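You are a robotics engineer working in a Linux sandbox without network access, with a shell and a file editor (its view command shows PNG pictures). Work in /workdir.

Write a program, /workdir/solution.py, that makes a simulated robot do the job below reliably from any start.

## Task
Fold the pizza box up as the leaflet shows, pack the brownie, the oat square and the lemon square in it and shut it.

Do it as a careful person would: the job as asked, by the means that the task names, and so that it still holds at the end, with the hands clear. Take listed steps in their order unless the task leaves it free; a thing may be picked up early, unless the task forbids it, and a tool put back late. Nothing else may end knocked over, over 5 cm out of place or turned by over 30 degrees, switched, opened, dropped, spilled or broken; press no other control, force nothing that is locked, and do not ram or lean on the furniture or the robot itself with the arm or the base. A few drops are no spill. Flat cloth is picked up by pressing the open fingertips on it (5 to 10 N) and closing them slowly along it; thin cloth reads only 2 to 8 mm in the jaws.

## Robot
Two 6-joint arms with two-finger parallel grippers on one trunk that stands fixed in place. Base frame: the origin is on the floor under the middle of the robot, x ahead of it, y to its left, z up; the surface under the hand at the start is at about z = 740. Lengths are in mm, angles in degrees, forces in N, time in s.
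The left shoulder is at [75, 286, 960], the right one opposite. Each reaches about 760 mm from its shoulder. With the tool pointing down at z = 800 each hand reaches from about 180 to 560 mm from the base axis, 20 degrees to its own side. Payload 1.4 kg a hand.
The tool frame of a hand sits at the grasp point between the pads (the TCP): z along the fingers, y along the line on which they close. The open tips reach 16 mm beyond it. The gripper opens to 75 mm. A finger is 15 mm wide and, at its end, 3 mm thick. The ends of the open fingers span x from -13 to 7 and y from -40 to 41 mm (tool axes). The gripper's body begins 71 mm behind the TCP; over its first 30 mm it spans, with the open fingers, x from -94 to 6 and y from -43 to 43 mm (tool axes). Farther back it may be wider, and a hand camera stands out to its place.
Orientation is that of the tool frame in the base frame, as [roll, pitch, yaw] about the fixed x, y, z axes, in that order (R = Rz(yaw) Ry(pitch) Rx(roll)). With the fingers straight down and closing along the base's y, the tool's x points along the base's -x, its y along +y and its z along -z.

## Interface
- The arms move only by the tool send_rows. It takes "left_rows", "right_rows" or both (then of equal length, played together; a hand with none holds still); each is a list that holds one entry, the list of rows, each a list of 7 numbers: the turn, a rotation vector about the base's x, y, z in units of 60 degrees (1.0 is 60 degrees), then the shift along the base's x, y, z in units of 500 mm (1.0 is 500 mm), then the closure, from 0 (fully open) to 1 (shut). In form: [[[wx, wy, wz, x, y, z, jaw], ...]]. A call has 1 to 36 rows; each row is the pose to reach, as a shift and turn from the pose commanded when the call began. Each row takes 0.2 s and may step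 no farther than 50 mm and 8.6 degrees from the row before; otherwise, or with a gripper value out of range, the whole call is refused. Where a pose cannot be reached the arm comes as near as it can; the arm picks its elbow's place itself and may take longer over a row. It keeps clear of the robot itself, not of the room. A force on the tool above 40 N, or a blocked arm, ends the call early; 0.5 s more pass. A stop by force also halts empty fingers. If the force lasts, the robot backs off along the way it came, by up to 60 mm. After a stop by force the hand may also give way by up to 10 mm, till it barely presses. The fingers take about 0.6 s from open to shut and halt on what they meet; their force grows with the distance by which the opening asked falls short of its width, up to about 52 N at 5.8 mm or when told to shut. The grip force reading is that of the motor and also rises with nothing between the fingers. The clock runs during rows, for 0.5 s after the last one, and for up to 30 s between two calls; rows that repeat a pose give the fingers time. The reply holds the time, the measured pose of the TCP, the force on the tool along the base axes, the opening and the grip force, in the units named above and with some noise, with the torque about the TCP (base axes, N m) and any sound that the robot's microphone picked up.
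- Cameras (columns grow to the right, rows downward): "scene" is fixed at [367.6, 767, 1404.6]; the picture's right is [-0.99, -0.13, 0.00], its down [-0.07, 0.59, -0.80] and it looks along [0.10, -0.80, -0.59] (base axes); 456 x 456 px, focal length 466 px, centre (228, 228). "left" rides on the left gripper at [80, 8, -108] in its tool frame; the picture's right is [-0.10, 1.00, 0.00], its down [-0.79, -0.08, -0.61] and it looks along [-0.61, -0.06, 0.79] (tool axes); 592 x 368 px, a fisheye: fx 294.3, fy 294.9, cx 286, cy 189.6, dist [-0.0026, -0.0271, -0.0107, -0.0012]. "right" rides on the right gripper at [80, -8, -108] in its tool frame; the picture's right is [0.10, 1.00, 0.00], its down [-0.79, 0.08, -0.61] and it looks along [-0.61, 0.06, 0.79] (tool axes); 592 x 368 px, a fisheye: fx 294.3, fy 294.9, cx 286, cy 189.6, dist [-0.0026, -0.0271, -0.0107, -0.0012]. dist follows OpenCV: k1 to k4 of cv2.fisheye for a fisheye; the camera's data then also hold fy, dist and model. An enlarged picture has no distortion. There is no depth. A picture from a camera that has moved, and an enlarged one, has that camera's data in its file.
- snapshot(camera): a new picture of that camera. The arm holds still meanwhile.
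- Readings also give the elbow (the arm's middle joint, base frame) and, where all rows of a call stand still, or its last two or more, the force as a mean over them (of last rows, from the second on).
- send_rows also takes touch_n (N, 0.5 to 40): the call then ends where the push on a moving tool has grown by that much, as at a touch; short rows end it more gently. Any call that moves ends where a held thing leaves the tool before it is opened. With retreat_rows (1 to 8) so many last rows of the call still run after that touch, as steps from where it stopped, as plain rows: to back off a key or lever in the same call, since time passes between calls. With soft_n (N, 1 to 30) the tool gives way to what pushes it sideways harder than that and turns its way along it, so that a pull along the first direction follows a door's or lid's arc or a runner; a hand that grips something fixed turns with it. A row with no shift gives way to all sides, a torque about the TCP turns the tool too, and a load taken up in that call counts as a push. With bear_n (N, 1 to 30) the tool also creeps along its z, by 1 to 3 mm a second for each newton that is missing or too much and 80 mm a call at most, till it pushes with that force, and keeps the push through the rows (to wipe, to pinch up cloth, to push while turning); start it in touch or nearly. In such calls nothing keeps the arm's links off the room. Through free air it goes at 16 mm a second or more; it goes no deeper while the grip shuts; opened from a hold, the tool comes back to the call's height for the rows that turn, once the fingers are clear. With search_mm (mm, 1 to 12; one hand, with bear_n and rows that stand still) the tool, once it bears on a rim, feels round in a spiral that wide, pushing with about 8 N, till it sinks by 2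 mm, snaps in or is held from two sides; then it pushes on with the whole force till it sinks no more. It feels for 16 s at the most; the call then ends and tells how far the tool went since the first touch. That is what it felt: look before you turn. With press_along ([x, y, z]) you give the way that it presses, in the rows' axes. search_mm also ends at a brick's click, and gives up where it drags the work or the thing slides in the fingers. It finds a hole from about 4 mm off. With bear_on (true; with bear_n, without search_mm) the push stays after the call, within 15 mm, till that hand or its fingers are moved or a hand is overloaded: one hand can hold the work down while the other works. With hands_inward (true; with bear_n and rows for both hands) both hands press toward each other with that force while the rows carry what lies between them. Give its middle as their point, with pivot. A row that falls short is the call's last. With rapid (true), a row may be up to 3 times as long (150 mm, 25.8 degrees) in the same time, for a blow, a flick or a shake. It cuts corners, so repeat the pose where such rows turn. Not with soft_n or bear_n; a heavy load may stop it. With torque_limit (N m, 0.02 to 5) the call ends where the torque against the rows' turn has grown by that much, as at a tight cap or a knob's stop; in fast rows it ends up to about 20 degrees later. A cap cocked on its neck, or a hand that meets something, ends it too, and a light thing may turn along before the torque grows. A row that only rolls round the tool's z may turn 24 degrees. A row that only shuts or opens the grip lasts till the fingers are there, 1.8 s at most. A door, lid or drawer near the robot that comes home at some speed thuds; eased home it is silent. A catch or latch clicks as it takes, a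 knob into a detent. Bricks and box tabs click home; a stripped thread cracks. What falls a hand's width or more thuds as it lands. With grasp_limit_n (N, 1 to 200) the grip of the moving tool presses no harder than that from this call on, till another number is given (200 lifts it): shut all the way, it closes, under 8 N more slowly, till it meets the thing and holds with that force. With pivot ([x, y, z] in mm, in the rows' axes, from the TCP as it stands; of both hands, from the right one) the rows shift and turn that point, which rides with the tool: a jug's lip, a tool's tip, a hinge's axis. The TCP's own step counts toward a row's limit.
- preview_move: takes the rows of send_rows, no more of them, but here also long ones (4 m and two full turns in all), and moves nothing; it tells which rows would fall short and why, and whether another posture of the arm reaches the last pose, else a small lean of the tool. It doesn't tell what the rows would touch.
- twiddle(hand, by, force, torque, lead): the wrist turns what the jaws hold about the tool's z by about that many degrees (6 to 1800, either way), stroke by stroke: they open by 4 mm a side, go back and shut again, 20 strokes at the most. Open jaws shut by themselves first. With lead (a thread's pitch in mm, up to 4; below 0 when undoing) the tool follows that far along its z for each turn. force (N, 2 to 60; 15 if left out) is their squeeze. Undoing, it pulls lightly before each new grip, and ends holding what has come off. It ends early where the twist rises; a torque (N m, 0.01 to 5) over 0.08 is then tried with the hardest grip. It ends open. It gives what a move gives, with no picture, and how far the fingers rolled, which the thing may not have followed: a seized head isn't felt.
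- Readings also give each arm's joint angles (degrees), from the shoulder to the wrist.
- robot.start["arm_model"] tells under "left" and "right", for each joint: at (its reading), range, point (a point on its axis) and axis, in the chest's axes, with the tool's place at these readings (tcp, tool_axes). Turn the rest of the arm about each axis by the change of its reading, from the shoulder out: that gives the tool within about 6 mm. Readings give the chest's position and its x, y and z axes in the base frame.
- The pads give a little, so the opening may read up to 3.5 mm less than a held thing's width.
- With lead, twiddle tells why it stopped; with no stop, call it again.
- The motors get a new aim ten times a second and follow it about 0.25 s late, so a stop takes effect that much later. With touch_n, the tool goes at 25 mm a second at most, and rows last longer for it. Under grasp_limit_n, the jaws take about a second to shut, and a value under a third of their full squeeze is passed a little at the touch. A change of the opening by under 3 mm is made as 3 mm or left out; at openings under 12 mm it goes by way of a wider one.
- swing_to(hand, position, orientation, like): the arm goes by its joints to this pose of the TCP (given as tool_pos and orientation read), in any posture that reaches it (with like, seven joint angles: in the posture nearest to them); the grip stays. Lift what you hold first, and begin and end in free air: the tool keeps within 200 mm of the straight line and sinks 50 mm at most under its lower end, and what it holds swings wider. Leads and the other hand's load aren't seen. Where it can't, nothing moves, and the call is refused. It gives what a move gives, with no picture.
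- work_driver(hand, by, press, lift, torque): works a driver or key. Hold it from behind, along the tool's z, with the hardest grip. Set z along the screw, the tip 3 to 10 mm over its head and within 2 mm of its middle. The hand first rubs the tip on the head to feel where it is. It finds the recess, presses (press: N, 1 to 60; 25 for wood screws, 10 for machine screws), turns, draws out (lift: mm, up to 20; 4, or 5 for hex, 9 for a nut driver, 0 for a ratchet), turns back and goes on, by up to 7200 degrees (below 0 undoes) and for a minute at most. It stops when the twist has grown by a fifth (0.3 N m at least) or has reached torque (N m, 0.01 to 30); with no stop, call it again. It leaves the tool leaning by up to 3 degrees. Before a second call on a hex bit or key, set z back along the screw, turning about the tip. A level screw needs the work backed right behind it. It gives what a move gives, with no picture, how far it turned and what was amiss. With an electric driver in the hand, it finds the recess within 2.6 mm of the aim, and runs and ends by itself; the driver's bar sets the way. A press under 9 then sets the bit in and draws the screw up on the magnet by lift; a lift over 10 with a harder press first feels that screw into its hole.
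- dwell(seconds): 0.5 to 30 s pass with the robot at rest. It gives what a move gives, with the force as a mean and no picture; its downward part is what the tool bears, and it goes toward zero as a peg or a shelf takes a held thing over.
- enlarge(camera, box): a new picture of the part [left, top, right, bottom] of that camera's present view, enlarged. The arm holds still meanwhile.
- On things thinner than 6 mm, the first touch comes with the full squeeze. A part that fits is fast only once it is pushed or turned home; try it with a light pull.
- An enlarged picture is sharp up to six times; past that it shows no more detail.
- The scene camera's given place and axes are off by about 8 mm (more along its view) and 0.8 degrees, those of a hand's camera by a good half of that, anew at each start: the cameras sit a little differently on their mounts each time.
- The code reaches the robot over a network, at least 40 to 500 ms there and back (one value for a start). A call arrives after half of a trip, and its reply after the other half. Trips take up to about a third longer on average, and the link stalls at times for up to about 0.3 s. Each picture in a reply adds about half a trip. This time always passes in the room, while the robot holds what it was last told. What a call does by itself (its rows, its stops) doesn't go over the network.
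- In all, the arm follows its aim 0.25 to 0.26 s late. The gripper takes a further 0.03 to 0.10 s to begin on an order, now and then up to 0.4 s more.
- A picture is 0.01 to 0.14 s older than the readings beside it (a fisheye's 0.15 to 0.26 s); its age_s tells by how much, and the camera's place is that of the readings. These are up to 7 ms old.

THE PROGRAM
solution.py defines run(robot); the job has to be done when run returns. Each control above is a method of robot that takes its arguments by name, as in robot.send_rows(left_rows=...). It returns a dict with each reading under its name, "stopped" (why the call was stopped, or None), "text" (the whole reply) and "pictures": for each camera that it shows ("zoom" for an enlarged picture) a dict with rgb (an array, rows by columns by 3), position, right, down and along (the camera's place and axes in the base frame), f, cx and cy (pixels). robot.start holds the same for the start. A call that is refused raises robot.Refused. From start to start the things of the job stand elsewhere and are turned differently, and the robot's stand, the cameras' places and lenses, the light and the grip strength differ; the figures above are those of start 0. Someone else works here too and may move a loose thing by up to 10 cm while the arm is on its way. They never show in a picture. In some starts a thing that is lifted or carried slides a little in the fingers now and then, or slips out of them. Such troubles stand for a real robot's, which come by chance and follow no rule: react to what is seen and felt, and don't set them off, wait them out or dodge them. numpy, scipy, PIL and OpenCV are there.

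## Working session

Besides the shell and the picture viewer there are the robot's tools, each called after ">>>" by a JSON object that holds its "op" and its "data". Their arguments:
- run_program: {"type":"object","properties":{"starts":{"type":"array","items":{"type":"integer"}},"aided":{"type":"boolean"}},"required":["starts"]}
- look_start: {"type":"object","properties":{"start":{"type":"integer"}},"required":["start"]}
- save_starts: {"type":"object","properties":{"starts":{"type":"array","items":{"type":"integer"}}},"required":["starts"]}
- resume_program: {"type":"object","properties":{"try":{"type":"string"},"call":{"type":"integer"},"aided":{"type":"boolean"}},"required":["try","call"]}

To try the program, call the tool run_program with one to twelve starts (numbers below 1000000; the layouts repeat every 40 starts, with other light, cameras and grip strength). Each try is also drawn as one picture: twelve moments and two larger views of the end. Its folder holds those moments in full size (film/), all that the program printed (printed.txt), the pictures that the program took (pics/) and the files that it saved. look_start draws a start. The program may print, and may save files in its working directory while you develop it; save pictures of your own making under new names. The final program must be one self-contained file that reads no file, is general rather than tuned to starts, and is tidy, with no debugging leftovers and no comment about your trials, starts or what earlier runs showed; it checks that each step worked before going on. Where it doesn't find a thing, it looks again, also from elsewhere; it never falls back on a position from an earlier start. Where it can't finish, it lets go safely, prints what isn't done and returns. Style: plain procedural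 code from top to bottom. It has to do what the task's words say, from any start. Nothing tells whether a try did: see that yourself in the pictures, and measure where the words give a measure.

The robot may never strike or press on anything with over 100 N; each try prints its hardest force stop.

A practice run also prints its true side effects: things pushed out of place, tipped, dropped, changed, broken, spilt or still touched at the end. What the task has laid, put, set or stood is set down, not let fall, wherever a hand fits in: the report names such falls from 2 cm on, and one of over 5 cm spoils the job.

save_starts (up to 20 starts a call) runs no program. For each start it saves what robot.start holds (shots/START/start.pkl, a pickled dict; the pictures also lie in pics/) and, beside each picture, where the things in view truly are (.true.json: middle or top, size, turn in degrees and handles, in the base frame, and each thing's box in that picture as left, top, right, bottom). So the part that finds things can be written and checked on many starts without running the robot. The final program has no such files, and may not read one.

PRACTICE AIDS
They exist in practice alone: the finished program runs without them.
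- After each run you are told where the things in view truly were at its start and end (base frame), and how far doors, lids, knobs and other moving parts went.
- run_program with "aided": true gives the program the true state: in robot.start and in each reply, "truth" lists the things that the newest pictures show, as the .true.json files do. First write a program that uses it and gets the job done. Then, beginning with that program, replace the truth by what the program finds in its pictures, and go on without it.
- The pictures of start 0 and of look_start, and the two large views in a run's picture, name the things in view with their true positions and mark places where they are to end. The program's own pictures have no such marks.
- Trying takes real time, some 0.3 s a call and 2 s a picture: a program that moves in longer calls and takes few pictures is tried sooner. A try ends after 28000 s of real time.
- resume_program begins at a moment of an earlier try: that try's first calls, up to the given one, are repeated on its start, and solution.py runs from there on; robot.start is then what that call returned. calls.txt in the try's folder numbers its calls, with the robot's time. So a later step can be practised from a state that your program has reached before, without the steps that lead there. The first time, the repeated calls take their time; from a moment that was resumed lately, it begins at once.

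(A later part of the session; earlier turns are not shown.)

```bash
cd /workdir && python3 dev/sum2.py 061 4-7 1 10 20 27 3 36 6 | cut -c1-1500
```

```text
[1] |4@358 D 366l {lf10/5} 376l {lf30} 394l {lf30} 401l {lf30} D 415l {lf30} 422l {lf30} D D 443l {lf30} 450l {lf30} D 464l {lf30} 471l {lf30} D 485l {lf30} 492l {lf30} D 506l {lf30} 513l 516!40N {lf30} <run_path>.Unfinished: the lid flap does not stay folded 521 end t1299 cpu430
[10] |4@299 D 307l BAD.87d1,1,-1{lf0/6} 317l BAD.87d-0,1,-1{lf39/34} 335l {lf34} D 349l {lf39/34} D 363l {lf34} 370l {lf35} D 384l BAD.55d5,2,-2{lf48/35} D 398l {lf36} 405l 409!40N {lf36} D 421l {lf36} 428l {lf36} D 442l 446!40N {lf37} D 458l {lf36} 465l {lf36} <run_path>.Unfinished: the lid flap does not stay folded 472 end t1231 cpu147
[20] |4@325 D 333l {lf0} 343l BAD.87d1,1,1{lf-2/3} 353l {lf38/33} 371l {lf34} D 385l {lf39} 392l {lf41} D D D 420l {lf44} 427l {lf54} 434l {lf74} 441l BAD.85d2,-0,1{lf89/95} 448l {rlw10} D 465l BAD.66d1,-0,0{rlw23/40} 483l BAD.50d1,-0,0{rlw56} 490l {llw9} 500l {llw40} 518l {llw59} |5@525 D 532r {bw35,l9} |6@548 559r 561!the cake has moved 573r 581r 588r |7@601 601b MOVED {bw32,l8,llw59,rlw55} 618b MOVED {bw27,l7,llw56,rlw51} <run_path>.Unfinished: dev time limit 635 end t1523 cpu290
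[27] |4@293 D 301l {lf-2/3} 311l {lf31} 329l {lf31} D 343l {lf32} 350l {lf32} D 364l {lf32} 371l BAD.85d-0,1,-0{lf37/32} D 385l {lf33} 392l {lf33} D 406l {lf33} 413l {lf33} D 427l 430!40N {lf33} 435l 438!40N {lf33} 443l BAD.86d-0,0,-1{lf39/33} <run_path>.Unfinished: the lid flap does not stay folded 450 end t1132 cpu133
[3] |4@329 D 337l {lf8} 347l {lf34} 365l {lf37} D 380l {lf39} 388l {lf58} D 403l {lf76} 411l {lf98} 418l {rlw11} 428l {rlw36} 442l {rlw57} 449l 453!40N {llw1} 458l {llw42} 476l {llw60} |5@483 D 490r {wt84/78,bw38,l12} |6@506 {wt84/78} 517r <run_path>.Unfinished: dev time limit 524 end t1514 cpu148
[36] |4@259 D 267l {lf4} 277l {lf31} 295l {lf31} 302l {lf31} D 316l {lf31} 323l {lf31} D 337l {lf31} 344l {lf31} D 358l {lf31} 365l {lf31} D 379l {lf31} 386l {lf31} D 400l {lf31} 407l {lf31} <run_path>.Unfinished: the lid flap does not stay folded 414 end t1052 cpu126
[6] |4@275 D 283l {lf9} 293l {lf40} 311l BAD.44d22,0,-0{lf82/41} D 325l {lf44} 332l {lf57} D 346l {lf75} 353l {lf96} 360l {rlw10} 370l {rlw39} 384l {rlw59} 391l {llw10} 401l {llw38} 419l {llw58} |5@426 D 433r BAD.61d-5,1,-1{bw15/2,l15/31,rlw56/50} 449r BAD.73d-3,3,-1{wt84/78,bw9/2,l22/31} 465r BAD.66d-3,2,-1{wt84/78,iw96/101,bw14/2,l15/31} D {wt84/78,iw96/101} 488r {wt84/77,iw96/102,bw2,l33} <run_path>.Unfinished: the lid does not stay up 504 end t1232 cpu144
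```

```bash
cd /workdir && cat > dev/det.sh <<'E'
#!/bin/bash
# det.sh RUN_startN a b
awk -v a=$2 -v b=$3 '{n=($1=="!!")?$2:$1} n>=a&&n<=b' /workdir/runs/$1/out.txt | grep -v -E "glance . ok|=>|PRINT" | sed 's/  \. / /; s/(the readings are.*//' | cut -c1-${4:-130}
E
chmod +x dev/det.sh; dev/det.sh 061_start6 155 200; echo; dev/det.sh 061_start39 168 205
```

```text
155 look l q0.73 d-0,1,0 rs85/85 rfe-3/-10 rbe-2/-11 | 330,233,-103 
155 ===== folding the ears in cpu42
155 planned left score 16 n8 cpu2 t369 330,232,-103
159  r -0,66,3 e-2,-3,3 F-2,0,-10 w0.0 | 330,233,-103 
162  l -65,-79,28 e9,-19,2 F-2,2,-2 w34.3 | 338,242,-109 lfe71 ls92
163  l -75,-59,24 e16,-40,8 F-3,4,-7 w13.5 | 339,243,-110 lfe67
164  l -76,-116,74 e0,-0,1 F0,0,2 w48.1 | 339,243,-110 lfe36 ls84
166  r -1,66,73 e1,2,-3 F3,-1,3 w0.0 | 339,243,-110 
168 look r q0.87 d1,1,-0 ls83/84 lfe35/36 | 339,243,-110 
168 planned left score 19 n1 cpu1 t403 340,242,-110
171  r -0,45,3 e-3,8,2 F-2,-1,-9 w0.0 | 339,244,-110 
174  l -65,-78,28 e-0,-2,1 F-0,1,1 w34.1 | 339,245,-111 lfe130 ls91
175  l -76,-59,24 e1,-10,1 F-0,1,-1 w13.0 | 339,244,-111 lfe163 ls83
176  l -76,-116,74 e0,0,1 F0,0,2 w48.9 | 339,245,-111 lfe84 ls78
178  r -1,47,73 e-0,5,-1 F1,0,1 w0.0 | 339,245,-111 
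180 look r q0.86 d1,1,0 ls78/78 lfe82/84 | 339,245,-111 
180 drag 340,244,-111 -> 355,205,-99
184  l -82,0,28 e1,-0,1 F1,-0,-5 w2.1 | 339,244,-111 
185  l -49,11,28 e-1,-1,1 F1,1,-3 w2.1 | 353,207,-99 
186  l -59,9,82 e-1,1,-1 F-1,-0,4 w30.2 | 353,207,-99 
188 look l q0.89 d-0,1,-0  | 353,207,-99 
188 planned right score 14 n3 cpu6 t449 353,206,-99
191  l -30,66,3 e-1,2,1 F1,1,-24 w0.0 | 353,207,-99 
194  r 64,-79,27 e-9,-9,10 F1,3,-2 w41.1 | 353,207,-99 rfe89 rs92
195  r 74,-59,24 e-7,-26,15 F1,4,-1 w13.3 | 352,209,-101 rfe116
196  r 74,-116,72 e2,-1,-2 F0,0,2 w48.1 | 352,209,-101 rfe59 rs85
198  l -28,66,73 e1,1,1 F0,0,1 w0.0 | 352,209,-101 
200 look l q0.86 d-1,1,1 rs86/85 rfe62/59 | 352,209,-101 
200 planned right score 30 n1 cpu1 t479 352,208,-100

168 look l q0.89 d-2,-0,0  | 400,213,-99 
168 planned left score 15 n14 cpu5 t411 402,205,-99
172  r 30,66,3 e-3,-4,9 F-2,1,-12 w0.0 | 401,213,-99 
175  l -64,-79,28 e-2,5,-1 F0,-0,1 w34.2 | 401,214,-99 lfe8
176  l -75,-59,24 e-0,-3,-1 F-0,0,-0 w13.4 | 401,214,-99 ls86
177  l -75,-116,73 e1,1,1 F0,0,1 w48.6 | 401,214,-99 ls84
179  r 30,69,73 e-3,-0,1 F1,-0,2 w0.0 | 402,215,-99 
181 look r q0.84 d-4,-3,1 ls83/84 lfe5/8 | 402,215,-99 
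181 planned left score 14 n1 cpu1 t442 402,204,-98
184  r 30,66,3 e-1,4,10 F-2,1,-12 w0.3 | 402,215,-99 rs81
187  l -65,-78,28 e-4,3,-0 F1,-0,2 w33.4 | 406,218,-101 lfe21 ls91
188  l -76,-59,24 e-4,-5,0 F1,0,-1 w12.6 | 406,217,-101 ls89
189  l -76,-116,74 e1,-1,1 F0,0,3 w48.2 | 406,217,-101 ls84
191  r 30,70,73 e0,1,-1 F2,-1,4 w0.3 | 406,218,-101 
193 look r q0.83 d-1,-4,1 ls82/84 lfe21/21 | 406,218,-101 
193 planned left score 21 n1 cpu1 t469 409,206,-100
196  r 30,66,3 e1,2,9 F-2,1,-12 w0.0 | 406,218,-101 rs79
199  l -66,-76,28 e4,-19,5 F-1,2,-3 w33.4 | 414,225,-106 lfe75 ls92
200  l -78,-59,23 e17,-33,11 F-3,3,-7 w12.2 | 416,227,-107 
201  l -76,-116,74 e-1,-1,3 F0,0,2 w49.0 | 416,227,-107 lfe40 ls84
203  r 29,68,73 e-1,2,0 F2,-1,3 w0.0 | 417,227,-107 
205 look r q0.81 d-3,-3,0 ls82/84 lfe40/40 rs85/79 | 417,227,-107 
205 planned left score 19 n1 cpu1 t495 418,216,-107
```

```bash
cd /workdir; wc src/*.py; cat tmp/main.py; cat dev/mk.sh
```

```text
  327  2042 14140 src/a_arm.py
  260  1606 11596 src/b_box.py
  256  1828 13013 src/c_see.py
  163   977  8102 src/d_look.py
  452  3278 22147 src/e_fold.py
  271  1723 12489 src/f_pack.py
   47   210  1862 src/g_run.py
  153   575  8373 src/z_dev.py
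 1929 12239 91722 total
LAST=7;TMAX=1500;EARLY=True
#!/bin/bash
cd /workdir; cat src/[a-y]_*.py src/z_dev.py tmp/main.py > solution.py
ctx8 (17:45): base error model, wall-clamp drag, plan W written (dev/ed.py = sub/cut helpers for editing src). Run 059 = first whole aided run with W.
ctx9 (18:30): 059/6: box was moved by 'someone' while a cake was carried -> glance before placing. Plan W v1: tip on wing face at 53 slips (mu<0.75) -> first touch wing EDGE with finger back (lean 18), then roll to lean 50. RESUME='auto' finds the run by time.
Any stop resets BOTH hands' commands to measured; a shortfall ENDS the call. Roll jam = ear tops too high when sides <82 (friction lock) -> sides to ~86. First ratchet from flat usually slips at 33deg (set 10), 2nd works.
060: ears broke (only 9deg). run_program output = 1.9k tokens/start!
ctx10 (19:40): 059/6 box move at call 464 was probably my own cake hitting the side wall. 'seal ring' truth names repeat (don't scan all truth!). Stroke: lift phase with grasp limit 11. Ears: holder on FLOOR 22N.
```

```bash
cd /workdir; cat src/a_arm.py src/b_box.py
```

```text
"""Fold the pizza box as its leaflet shows, pack the three cakes in it and shut it.

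Lengths are in mm, forces in N. The box frame has its origin on the table under the middle of the
box's floor, x across the box and y toward the lid.
"""
import re
from contextlib import suppress
from itertools import product

import cv2
import numpy as np
from scipy.ndimage import map_coordinates
from scipy.optimize import least_squares
from scipy.spatial import cKDTree
from scipy.spatial.transform import Rotation

HANDS = ('left', 'right')
OTHER = {'left': 'right', 'right': 'left'}
SIGN = {'left': 1, 'right': -1}
TABLE = 740.0
X_AXIS, Y_AXIS, UP = np.eye(3)
DOWN = np.diag([-1.0, 1.0, -1.0])
S = {}  # what is known just now: the robot, its arms, the box and the room round it


class Setback(Exception):
    """A move or a step did not go as planned."""


class Unfinished(Exception):
    """The job cannot be taken further."""


def sind(a):
    return np.sin(np.radians(a))


def cosd(a):
    return np.cos(np.radians(a))


def norm(v):
    return np.linalg.norm(v, axis=-1)


def rot(w):
    w = np.asarray(w, float)
    return Rotation.from_rotvec(w.reshape(-1, 3)).as_matrix().reshape(w.shape[:-1] + (3, 3))


def turn(axis, degrees):
    return rot(np.radians(np.asarray(degrees, float))[..., None] * axis)


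def rotvec(R):
    return Rotation.from_matrix(R.reshape(-1, 3, 3)).as_rotvec().reshape(R.shape[:-1])


def times(R, v):
    return (R @ np.asarray(v, float)[..., None])[..., 0]


def inverse(R):
    return np.swapaxes(R, -1, -2)


# ---------------------------------------------------------------- the arms

Q_ZERO = np.radians([0, 0, 90, 0, 90, 0])
Q_LOW = np.radians([-148, -88, 2, -88, 2, -118])
Q_HIGH = np.radians([173, 118, 175, 88, 178, 118])
JOINTS = np.array([[60, 0, 919.1], [80, 0, 960], [80, 0, 1224], [325, 0, 1284], [399, 0, 1284], [434.3, 0, 1284]])
TCP = np.array([565.3, 0, 1240])
TOOL = np.array([[0, 0, 1.0], [0, 1, 0], [-1, 0, 0]])
TIP = np.array([0, 0, 14.0])  # the fingertips in the tool frame
MASSES = [(1, 1.24, (80, 0, 1092)), (2, 0.85, (202.5, 0, 1254)), (3, 0.46, (362, 0, 1284)),
          (4, 0.35, (434.3, 0, 1284)), (5, 0.7, (480.3, 0, 1280))]  # link, kg, place
STIFFNESS = np.array([80, 80, 80, 10, 10, 10.0])  # N m per radian
FRICTION = np.radians([0.45, 0.85, 0.55, 0.3, 0.45, 0.45])  # how far the joints trail their command
LASH = np.array([0.185, 0.03, 0.05, 0.05, 0.04, 0.08])  # how far they trail their reading, degrees
Q_USUAL = np.radians([20, 25, 85, 70, 90, 0])
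# Errors of an arm, as expected and their spread. Rows: the joints' offsets, their bend per N m of weight, their play
# under it and their drift per radian (degrees); the shift and turn of the camera on its mount, and of the arm's foot.
ERRORS = np.array([[0, 0.7, -0.3, 0, 0, 0], [0, 0, 0.22, 0, 0, 0], [0, 0, 0, 0.2, 0.05, 0.35],
                   [0, 0, -0.4, -0.55, -0.4, 0], [0, 0, 0, 0, 0, 0], [5, 0, -2.5, 0, -1.2, 0]])
ERROR_SPREAD = np.array([[0.7, 0.7, 0.7, 2, 2, 2], [0, 0, 0.03, 0, 0.3, 0], [0, 0, 0, 0.2, 0, 0.3],
                         [0.3, 0.3, 0.3, 0.3, 0.3, 0.3], [3, 3, 4, 0.35, 0.35, 0.35], [15, 8, 5, 0.4, 0.6, 0]])
AS_READ = 0 * ERRORS  # the arm as the robot takes it to be


def foot(hand, errors=None):
    """Turn and shift that take an arm to its place on the trunk."""
    shift, tilt = np.split((S['errors'][hand] if errors is None else errors)[5], 2)
    R, pivot = rot(np.radians(tilt)), np.array([60, 0, 900])
    return R, pivot - R @ pivot + shift + [0, 300 * SIGN[hand], 0]


def links(hand, q, errors=None):
    """Turn and shift of each link, and the point and direction of each joint's axis."""
    s = SIGN[hand]
    axes = np.array([[0, 0, -s], [0, 1, 0], [0, 1, 0], [0, 1, 0], [0, 0, s], [-s, 0, 0]], float)
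    turns, (R, t), out = rot((q - Q_ZERO)[..., None] * axes), foot(hand, errors), []
    for i in range(6):
        point = R @ JOINTS[i] + t + 0 * q[..., :3]
        R = R @ turns[..., i, :, :]
        t = point - R @ JOINTS[i]
        out.append((R, t, point, R @ axes[i]))
    return out


def forward(hand, q, errors=None):
    R, t = links(hand, q, errors)[5][:2]
    return R @ TCP + t, R @ TOOL


def backward(hand, p, R, errors=None):
    """Joint angles for a tool pose, and their margin to the limits in degrees (below 0: out of reach)."""
    s, (R0, t0) = SIGN[hand], foot(hand, errors)
    c = (p + R @ [-44, 0, -166.3] - t0) @ R0 - [60, 0, 960]
    az = np.arctan2(c[..., 1], c[..., 0])
    ca, sa = np.cos(az)[..., None], np.sin(az)[..., None]
    M = R0.T @ R @ TOOL.T
    m0, m1 = ca * M[..., 0, :] + sa * M[..., 1, :], ca * M[..., 1, :] - sa * M[..., 0, :]
    pitch = (np.arctan2(-M[..., 2, 0], m0[..., 0]) + np.pi / 2) % (2 * np.pi) - np.pi / 2
    r, z = np.hypot(c[..., 0], c[..., 1]) - 20 - 74 * np.cos(pitch), c[..., 2] + 74 * np.sin(pitch)
    d = np.hypot(r, z)
    upper = np.arctan2(r, z) - np.arccos(np.clip((264 ** 2 + d * d - 252.24 ** 2) / (528 * d), -1, 1))
    fore = np.arctan2(r - 264 * np.sin(upper), z - 264 * np.cos(upper)) % (2 * np.pi) - np.radians(76.24)
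    q = np.stack([-s * az, upper, fore - upper + np.pi / 2, pitch - fore,
                  np.pi / 2 + s * np.arcsin(np.clip(m1[..., 0], -1, 1)), -s * np.arctan2(-m1[..., 2], m1[..., 1])], -1)
    return q, np.minimum(np.degrees(np.minimum(q - Q_LOW, Q_HIGH - q)).min(-1), (514 - d) / 2)


def torques(L, point, force):
    """Joint torques (N m) of a force at a point."""
    return np.stack([(np.cross(axis, point - at) * force).sum(-1) for _, _, at, axis in L], -1) / 1000


def weight_torques(hand, q):
    L = links(hand, q)
    return sum(torques(L, L[i][0] @ c + L[i][1], -9.81 * m * UP) * (np.arange(6) <= i) for i, m, c in MASSES)


def misreading(hand, q, lag=0.0, errors=None, tau=None):
    """True minus read joint angles; `lag` is how far the readings are behind their command, `tau` the load."""
    offset, bend, play, drift = (S['errors'][hand] if errors is None else errors)[:4]
    tau = weight_torques(hand, q) if tau is None else tau
    return np.radians(offset + bend * tau + play * np.tanh(tau / 0.05) + drift * (q - Q_USUAL) - LASH * np.tanh(lag / 0.0026))


def read_joints(hand):
    R = Rotation.from_euler('xyz', S['reply'][hand + '_orientation'], degrees=True).as_matrix()
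    return backward(hand, np.array(S['reply'][hand + '_tool_pos']), R, AS_READ)[0]


def true_joints(hand):
    q = read_joints(hand)
    lag = S[hand]['sent'] - q
    return q + misreading(hand, q, lag, tau=weight_torques(hand, q) - STIFFNESS * lag * S[hand]['F'].any())


def opening(hand):
    return S['reply'][hand + '_gripper_width']


def take_over(hand, w):
    """Go on from where the arm is read to be."""
    q = read_joints(hand)
    S[hand] = dict(sent=q, aim=q + misreading(hand, q), lead=np.zeros(6), w=w, F=np.zeros(3), off=np.zeros(3), adrift=True)


# ---------------------------------------------------------------- moving

def pose(p, R, w=None, off=TIP, F=(0, 0, 0), n=0):
    """A waypoint: the tool's point `off` is at p and pushes with F; the jaws are w apart; n rows lead there."""
    return dict(p=np.array(p, float), R=R, w=w, off=np.array(off, float), F=np.array(F, float), n=n)


def shifted(k, by, **changes):
    return dict(k, p=k['p'] + by, **changes)


def sided(s, way):
    """A way as it is (s = 1), or its mirror image across the box for the other hand (s = -1)."""
    M, N = np.diag([s, 1, 1]), np.diag([1, s, 1])
    return [dict(k, p=M @ k['p'], R=M @ k['R'] @ N, off=N @ k['off'], F=M @ k['F']) for k in way]


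def leaning(tilt, pitch, spin=180):
    """A tool turned about the upright, then leant toward the box's right and toward its front."""
    return turn(X_AXIS, tilt) @ turn(Y_AXIS, pitch) @ turn(UP, spin) @ DOWN


def on_box(way):
    c, R = S['place']
    return [dict(k, p=c + R @ k['p'], R=R @ k['R'], F=R @ k['F']) for k in way]


def tool_poses(way):
    return np.array([k['p'] - k['R'] @ k['off'] for k in way]), np.array([k['R'] for k in way])


def call(control, **arguments):
    """Use one of the robot's controls, and count the clicks that are heard meanwhile."""
    reply = getattr(S['robot'], control)(**arguments)
    S['clicks'] += reply['text'].count('click')
    return reply


def send(jobs, resumes=3, **options):
    """Play rows of joint targets and openings, for one hand or both. Card that leaves the jaws does not end them."""
    parts, tables = 0, {}
    for hand, rows in jobs.items():
        Q = np.vstack([S[hand]['sent'], rows[:, :6]])
        p, R = forward(hand, Q)
        parts = np.max([parts + 0 * rows[:, 0], norm(np.diff(p, axis=0)) / 44,
                        np.degrees(norm(rotvec(R[1:] @ inverse(R[:-1])))) / 7.8,
                        np.degrees(abs(np.diff(Q, axis=0))).max(1) / (5.5 if norm(S[hand]['F']) > 6 else 11)], 0)
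    steps = np.concatenate([i + np.arange(1, m + 1) / m for i, m in enumerate(parts.astype(int) + 1)])
    fine = {hand: np.array([np.interp(steps, range(len(rows) + 1), np.r_[first, column]) for first, column
                            in zip(S[hand]['sent'], rows.T)] + [rows[np.ceil(steps - 1e-6).astype(int) - 1, 6]]).T
            for hand, rows in jobs.items()}
    for first in range(0, len(steps), 36):
        for hand in jobs:
            chunk = fine[hand][first:first + 36]
            (p0, R0), (p, R) = forward(hand, S[hand]['sent'], AS_READ), forward(hand, chunk[:, :6], AS_READ)
            table = np.c_[np.degrees(rotvec(R @ R0.T)) / 60, (p - p0) / 500, np.clip(1 - chunk[:, 6] / 75, 0, 1)]
            tables[hand + '_rows'] = [table.tolist()]
            S[hand].update(sent=chunk[-1, :6], w=chunk[-1, 6])
        S['reply'] = reply = call('send_rows', **options, **tables)
        short = re.search(r'\(row (\d+): ([^;]*); short by', reply['text'])
        if reply['stopped'] and 'held thing' in reply['stopped'] and resumes:
            row = min(first + int(re.search(r'\d+', reply['stopped'])[0]), len(steps) - 1)
            pressing = {hand: np.r_[S[hand]['sent'], S[hand]['w']][None] for hand in HANDS
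                        if hand not in jobs and S[hand]['F'].any()}
            for hand in HANDS:
                S[hand].update(sent=read_joints(hand), adrift=True)
            if pressing:
                send(pressing)
            return send({hand: rows[row:] for hand, rows in fine.items()}, resumes - 1, **options)
        if reply['stopped'] or short:
            for hand in HANDS if reply['stopped'] else jobs:
                take_over(hand, 0 if S[hand]['w'] == 0 else opening(hand))
                if not reply['stopped']:
                    S[hand]['sent'] = fine[hand][first + int(short[1]) - 1, :6]
            S['margin'] = min(S['margin'] + 4 * ('body' in reply['text']), 18)
            raise Setback(reply['stopped'] or short[2])


def swing_true(hand):
    """After a stop or a shortfall, make the arm's command the one that is kept here."""
    p, R = forward(hand, S[hand]['sent'], AS_READ)
    try:
        S['reply'] = call(
            'swing_to', hand=hand, position=p.tolist(), like=list(S['reply'][hand + '_joint angles']),
            orientation=Rotation.from_matrix(R).as_euler('xyz', degrees=True).tolist())
        S[hand]['adrift'] = False
    except S['robot'].Refused as refusal:
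        print('Refused:', refusal)


def follow(jobs, wait=0, **options):
    """Take the arms through true joint angles, allowing for misreading and friction."""
    rows = {}
    for hand, (Q, W, push) in jobs.items():
        arm, lead = S[hand], []
        for step in np.diff(np.vstack([arm['aim'], Q]), axis=0):
            arm['lead'] = np.clip(arm['lead'] + 3 * step, -FRICTION, FRICTION)
            lead.append(arm['lead'])
        aims = np.c_[np.clip(Q - misreading(hand, Q) + lead + push, Q_LOW + 0.02, Q_HIGH - 0.02), W]
        rows[hand], arm['aim'] = np.vstack([aims] + [aims[-1]] * wait), Q[-1]
    send(rows, **options)


def overshoot(hand, Q, point, force):
    """How far the soft joints must be aimed beyond Q to push with that force."""
    push = torques(links(hand, Q), point, force) / STIFFNESS
    return push * np.minimum(1, 76 / (norm(forward(hand, Q + push)[0] - forward(hand, Q)[0]) + 1e-9))[..., None]


def straight(hand, way, step, swing):
    """Joint angles, openings and pushes that lead straight from waypoint to waypoint."""
    arm, rows = S[hand], []
    (p, R), w, F, off = forward(hand, arm['aim']), arm['w'], arm['F'], arm['off']
    for k in way:
        start, v = p + R @ k['off'], rotvec(k['R'] @ R.T)
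        far = max(norm(k['p'] - start), norm(k['p'] - k['R'] @ k['off'] - p))
        n = k['n'] or int(max(far / step, np.degrees(norm(v)) / swing, norm(k['F'] - F) / 3.5)) + 1
        w = w if k['w'] is None else k['w']
        for t in np.arange(1, n + 1) / n:
            Rt, c = rot(v * t) @ R, start + (k['p'] - start) * t
            rows.append((c - Rt @ k['off'], Rt, w, c + Rt @ (off - k['off']) * (1 - t), F + (k['F'] - F) * t))
        p, R, F, off = rows[-1][0], rows[-1][1], k['F'], k['off']
    P, R, W, touch, forces = (np.array(column) for column in zip(*rows))
    Q, margin = backward(hand, P, R)
    if margin.min() < -1:
        raise Setback('a pose is beyond the %s arm' % hand)
    return Q, W, overshoot(hand, Q, touch, forces)


def move_hands(ways, step=30, swing=6.5, **options):
    follow({hand: straight(hand, way, step, swing) for hand, way in ways.items()}, **options)
    for hand, way in ways.items():
        S[hand].update(F=way[-1]['F'], off=way[-1]['off'])


def move(hand, way, **options):
    move_hands({hand: way}, **options)


def work(hand, way, **options):
    move(hand, on_box(way), **options)


def fingertips(hand):
    p, R = forward(hand, true_joints(hand))
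    return p + R @ TIP


def pushing(hand):
    """The force with which the tool pushes, from how far the joints stay behind their command."""
    q, trust = read_joints(hand), 1 / np.array([0.4, 1.3, 0.8, 0.1, 0.08, 0.08])
    p, R = forward(hand, q)
    J = torques(links(hand, q), p + R @ S[hand]['off'], np.eye(3)).T
    return np.linalg.lstsq(J * trust[:, None], STIFFNESS * (S[hand]['sent'] - q) * trust, rcond=None)[0]


# ---------------------------------------------------------------- the box

def mirrored(half):
    return half + [(-x, y) for x, y in half[::-1]]


def flipped(s, outline):
    return [(s * x, y) for x, y in outline]


# Each panel: its parent, a point of its crease, the way out from there and its outline, all as it lies flat.
PANELS = {'floor': (None, (0, 0), (0, 1), mirrored([(76.5, 81.6), (76.5, -81.6)])),
          'front wall': ('floor', (0, -81.6), (0, -1), mirrored([(76.3, -81.6), (76.3, -128.6)])),
          'wall top': ('front wall', (0, -128.6), (0, -1), mirrored([(72.4, -128.6), (72, -135.3)])),
          'inner wall': ('wall top', (0, -135.3), (0, -1), mirrored([(72, -135.3), (69.6, -178.4)])),
          'back wall': ('floor', (0, 81.6), (0, 1), mirrored([(75.5, 128.9), (75.5, 81.6)])),
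          'lid': ('back wall', (0, 128.9), (0, 1), mirrored([(72, 280.4), (72, 128.9)])),
          'lid flap': ('lid', (0, 280.4), (0, 1), mirrored([(54.8, 318.5), (66.4, 280.4)]))}
LATCHED = {'front wall': 89.4, 'wall top': 84, 'inner wall': 96, 'left side': 89.5, 'right side': 89.5,
           'left front ear': 90, 'right front ear': 90}  # the angles that the tabs in their slots fix
SIDE = {-1: 'left', 1: 'right'}
for s, name in SIDE.items():
    PANELS[name + ' side'] = ('floor', (76.5 * s, 0), (s, 0), flipped(
        s, [(76.5, 78.25), (121.9, 78.25), (121.9, -78.25), (76.5, -78.25)]))
    PANELS[name + ' front ear'] = (name + ' side', (0, -78.25), (0, -1), flipped(
        s, [(78.6, -78.25), (119.9, -78.25), (119.8, -117.2), (109.6, -136.9), (78.6, -136.9)]))
    PANELS[name + ' back ear'] = (name + ' side', (0, 78.25), (0, 1), flipped(
        s, [(78.7, 78.25), (78.7, 131.9), (110.5, 131.9), (120, 112.4), (120, 78.25)]))
    PANELS[name + ' lid wing'] = ('lid', (72 * s, 0), (s, 0), flipped(
        s, [(72, 273), (109.7, 258.1), (109.8, 176.7), (102.6, 162.3), (94.8, 150), (86.9, 141.1), (79, 135.9),
            (72, 134.2)]))


def panel_frames(angles):
    """Turn and shift that take each panel from flat to its place in the box frame."""
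    frames = {}
    for name, (parent, crease, out, _) in PANELS.items():
        R0, t0 = frames[parent] if parent else (np.eye(3), np.zeros(3))
        crease, R = np.array([*crease, 1.5]), turn(np.array([out[1], -out[0], 0.0]), angles.get(name, 0))
        frames[name] = (R0 @ R, t0 + R0 @ (crease - R @ crease))
    return frames


def spread(outline, step=8):
    """Points all over a panel."""
    P = np.array(outline, 'f4')
    grid = np.mgrid[P[:, 0].min():P[:, 0].max():step, P[:, 1].min():P[:, 1].max():step].reshape(2, -1).T
    points = [p for p in grid if cv2.pointPolygonTest(P, (float(p[0]), float(p[1])), False) > 0]
    for a, b in zip(P, np.roll(P, 1, 0)):
        points += list(np.linspace(a, b, int(norm(b - a) / step) + 2))
    return np.c_[points, np.full(len(points), 1.5)]


PANEL_POINTS = {name: spread(panel[3]) for name, panel in PANELS.items()}


def card_points(angles, skip=()):
    return np.vstack([PANEL_POINTS[name] @ R.T + t for name, (R, t) in panel_frames(angles).items() if name not in skip])


def placed(x, y, yaw):
    return np.array([x, y, TABLE]), turn(UP, yaw)


def yaw_of(R):
    return np.degrees(np.arctan2(R[1, 0], R[0, 0]))


def spot_of(place):
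    return np.array([*place[0][:2], yaw_of(place[1])])


def to_box(p):
    return (p - S['place'][0]) @ S['place'][1]


def from_box(p):
    return np.asarray(p, float) @ S['place'][1].T + S['place'][0]


# ---------------------------------------------------------------- keeping clear

# The arm as balls (x, y, z, radius): a finger and the gripper in the tool frame, the rest on its links.
FINGER = np.array([(0, 2, 8, 6), (-8, 5, -15, 13), (-15, 9, -44, 20), (-50, 10, -50, 15), (-82, 11, -56, 15)], float)
PALM = np.array([(-20, 22, -78, 24), (-68, 22, -78, 24), (-20, -22, -78, 24), (-68, -22, -78, 24), (-44, 0, -105, 32),
                 (-44, 0, -135, 32), (-44, 0, -166, 32), (92, 0, -120, 22), (20, 0, -118, 10), (55, 0, -119, 10)], float)
LIMBS = {3: np.array([(399, 0, 1319, 40), (399, 0, 1349, 44), (325, 0, 1284, 38), (362, 0, 1314, 38)], float),
         2: np.array([(x, 0, 1284, 35) for x in (275, 225, 175, 125, 80)], float),
         1: np.array([(80, 0, z, 40) for z in (1224, 1145, 1066)], float)}
RADII = np.vstack([FINGER, FINGER, PALM, *LIMBS.values()])[:, 3]
CELL, MAP_CORNER, MAP_SHAPE = 4.0, np.array([0, -700.0]), (250, 350)  # the map of the table


def balls(hand, q, w, errors=None):
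    L = links(hand, q, errors)
    R, p = L[5][0] @ TOOL, L[5][0] @ TCP + L[5][1]
    finger = FINGER[:, :3] + np.asarray(w, float)[..., None, None] * [0, 0.5, 0] + 0 * p[..., None, :]
    tool = np.concatenate([finger, finger * [1, -1, 1], PALM[:, :3] + 0 * p[..., None, :]], -2)
    limbs = [B[:, :3] @ inverse(L[i][0]) + L[i][1][..., None, :] for i, B in LIMBS.items()]
    return np.concatenate([tool @ inverse(R) + p[..., None, :]] + limbs, -2)


def aimed_balls(hand, Q, w, push=0):
    """The arm where the robot takes it to be sent."""
    return balls(hand, Q - misreading(hand, Q) + push, w, AS_READ)


def on_map(distances, P):
    cell = np.clip(((P[..., :2] - MAP_CORNER) / CELL + 0.5).astype(int), 0, np.array(MAP_SHAPE) - 1)
    return distances[cell[..., 0], cell[..., 1]]


def off_body(hand, B):
    """Least distance of the balls from the robot's chest and shoulder."""
    d = np.minimum(np.hypot(np.maximum(B[..., 0] - 161, 0), np.maximum(B[..., 2] - 857, 0)),
                   np.hypot(B[..., 0] - 60, B[..., 1] - 300 * SIGN[hand]) - 66)
    return (d - RADII)[..., :-6].min(-1) - S['margin']


def room(B):
    """Least distance of the balls from the table and the things on it."""
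    d = B[..., 2] - TABLE - 3
    d[..., [0, 1, 5, 6]] = 999
    for distances, top in S['things']:
        d = np.minimum(d, np.hypot(on_map(distances, B), np.maximum(B[..., 2] - top, 0)))
    return (d - RADII).min(-1)


def off_card(B, angles=None, skip=()):
    """Least distance of the balls from the panels that stand up."""
    P = card_points(angles or S['angles'], skip)
    P = np.vstack([from_box(P[P[:, 2] > 8]), np.zeros(3)])
    return (np.minimum(cKDTree(P).query(B, distance_upper_bound=120)[0], 120) - RADII).min(-1)


def apart(B, other):
    """Least distance of the balls from those of the other arm, in any of its poses."""
    A, C = B.reshape(-1, 3).astype('f4'), other.reshape(-1, 3).astype('f4')
    d = np.sqrt(np.maximum((A * A).sum(1)[:, None] + (C * C).sum(1) - 2 * A @ C.T, 0))
    d -= np.tile(RADII, len(C) // len(RADII)).astype('f4')
    return (d.min(1).reshape(B.shape[:-1]) - RADII).min(-1)


def arm_now(hand):
    """The arm where it is and where it is aimed."""
    return np.array([balls(hand, S[hand]['aim'], S[hand]['w']), balls(hand, S[hand]['sent'], S[hand]['w'], AS_READ)])


def reach(hand, way):
    """Joint angles, their margins and the balls along a way, and the balls where its forces aim the arm."""
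    P, R = tool_poses(way)
    Q, margin = backward(hand, P, R)
    W = [k['w'] or 0 for k in way]
    push = overshoot(hand, Q, np.array([k['p'] for k in way]), np.array([k['F'] for k in way]))
    return Q, margin, balls(hand, Q, W), aimed_balls(hand, Q, W, push)


def between(points):
    return np.vstack([np.linspace(a, b, int(np.degrees(abs(b - a).max()) / 3.5) + 2)[1:]
                      for a, b in zip(points[:-1], points[1:])])


def raised(hand, p, R, z):
    """Joint angles at the highest place up to z over a pose that the arm reaches."""
    Q, margin = backward(hand, p + np.linspace(0, max(z - p[2], 0), 9)[:, None] * UP, R + np.zeros((9, 1, 1)))
    return Q[max(np.cumprod(margin > 2).sum() - 1, 0)]


def travel(hand, target, wait=0):
    """Go to a waypoint in free air by a route that keeps clear of everything."""
    arm, dice = S[hand], np.random.default_rng(0)
    w = arm['w'] if target['w'] is None else target['w']
    start, end = forward(hand, arm['aim']), (target['p'] - target['R'] @ target['off'], target['R'])
    goal, margin = backward(hand, *end)
    if margin < -1:
        raise Setback('a pose is beyond the %s arm' % hand)
    other, best = arm_now(OTHER[hand]), (-np.inf, None)
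    for attempt in range(160):
        heights = [0, 860, 900, 950][attempt] + np.zeros(2) if attempt < 4 else dice.uniform(800, 1000, 2)
        a, b = raised(hand, *start, heights[0]), raised(hand, *end, heights[1])
        middle = (a + b) / 2 + (attempt > 3) * dice.normal(0, [0.3, 0.35, 0.25, 0.3, 0.25, 0.2])
        Q = between([arm['aim'], a, np.clip(middle, Q_LOW + 0.1, Q_HIGH - 0.1), b, goal])
        B = balls(hand, Q, max(w, arm['w']))
        tips = forward(hand, Q)[0][:, 2] - 14 - TABLE
        clear = np.min([room(B) * 2, off_body(hand, aimed_balls(hand, Q, 75)) * 2, off_card(B) * 1.5,
                        apart(B, other) - 5, tips], 0)
        score = clear.min() - min(clear[0], clear[-1], 30)
        if score > best[0]:
            best = (score, Q)
        if score > -3:
            break
    if best[0] < -20:
        raise Setback('no clear way for the %s arm' % hand)
    p, R = forward(hand, np.vstack([arm['aim'], best[1]]))
    cost = np.cumsum(np.maximum(norm(np.diff(p, axis=0)) / 38, np.degrees(norm(rotvec(R[1:] @ inverse(R[:-1])))) / 7.2))
    at = np.linspace(0, cost[-1], int(cost[-1]) + 2)[1:]
    Q = np.array([np.interp(at, np.r_[0, cost], np.r_[first, column]) for first, column in zip(arm['aim'], best[1].T)]).T
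    arm['F'], arm['off'] = np.zeros(3), target['off']
    follow({hand: (Q, [w] * len(Q), 0)}, wait=wait)
    if arm['adrift']:
        swing_true(hand)


def park(hand):
    """Take a hand out of the way, to its own side of the box."""
    y = np.clip(SIGN[hand] * S['place'][0][1] + 310, 330, 560)
    target = pose([250, y * SIGN[hand], 975], turn(UP, SIGN[hand] * (y - 300) / 6) @ DOWN, 75)
    if norm(fingertips(hand) - target['p']) > 60:
        travel(hand, target)


def lift_off(hand, height=70, w=None):
    """Stop pushing and go straight up."""
    p, R = forward(hand, S[hand]['aim'])
    top = forward(hand, raised(hand, p, R, p[2] + height))[0]
    move(hand, [pose(p + R @ TIP, R, w, n=3), pose(top + R @ TIP, R)])


def recover():
    """After a setback: let go and lift clear."""
    for hand in HANDS:
        for _ in range(3):
            try:
                if fingertips(hand)[2] < 880 or S[hand]['F'].any():
                    lift_off(hand, w=min(opening(hand) + 20, 75) if opening(hand) > 1 else 0)
                if S[hand]['adrift']:
                    swing_true(hand)
                break
            except (Setback, S['robot'].Refused):
                take_over(hand, opening(hand))


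def attempt(action, *arguments):
    """Do something, and tell whether it went through without a setback."""
    try:
        action(*arguments)
        return True
    except (Setback, S['robot'].Refused) as setback:
        print('Setback:', setback)
        recover()
        return False


def merit(hand, way, skip=None, angles=None):
    """How safely the arm goes a way on the box (under 0: not at all), and its balls on it, as reached and as aimed."""
    way = on_box(way)
    margin = backward(hand, *tool_poses(way))[1].min()
    if margin < 0:
        return 4 * margin - 20, None
    _, _, B, aimed = reach(hand, way)
    score = min(4 * margin, 2 * room(B).min(), 2 * off_body(hand, aimed).min())
    if skip is not None and score > 0:
        score = min(score, 3 * off_card(B, angles, skip).min())
    return score, np.stack([B, aimed], 1)


def best_of(plans):
    return max(plans, key=lambda plan: plan[0])
```

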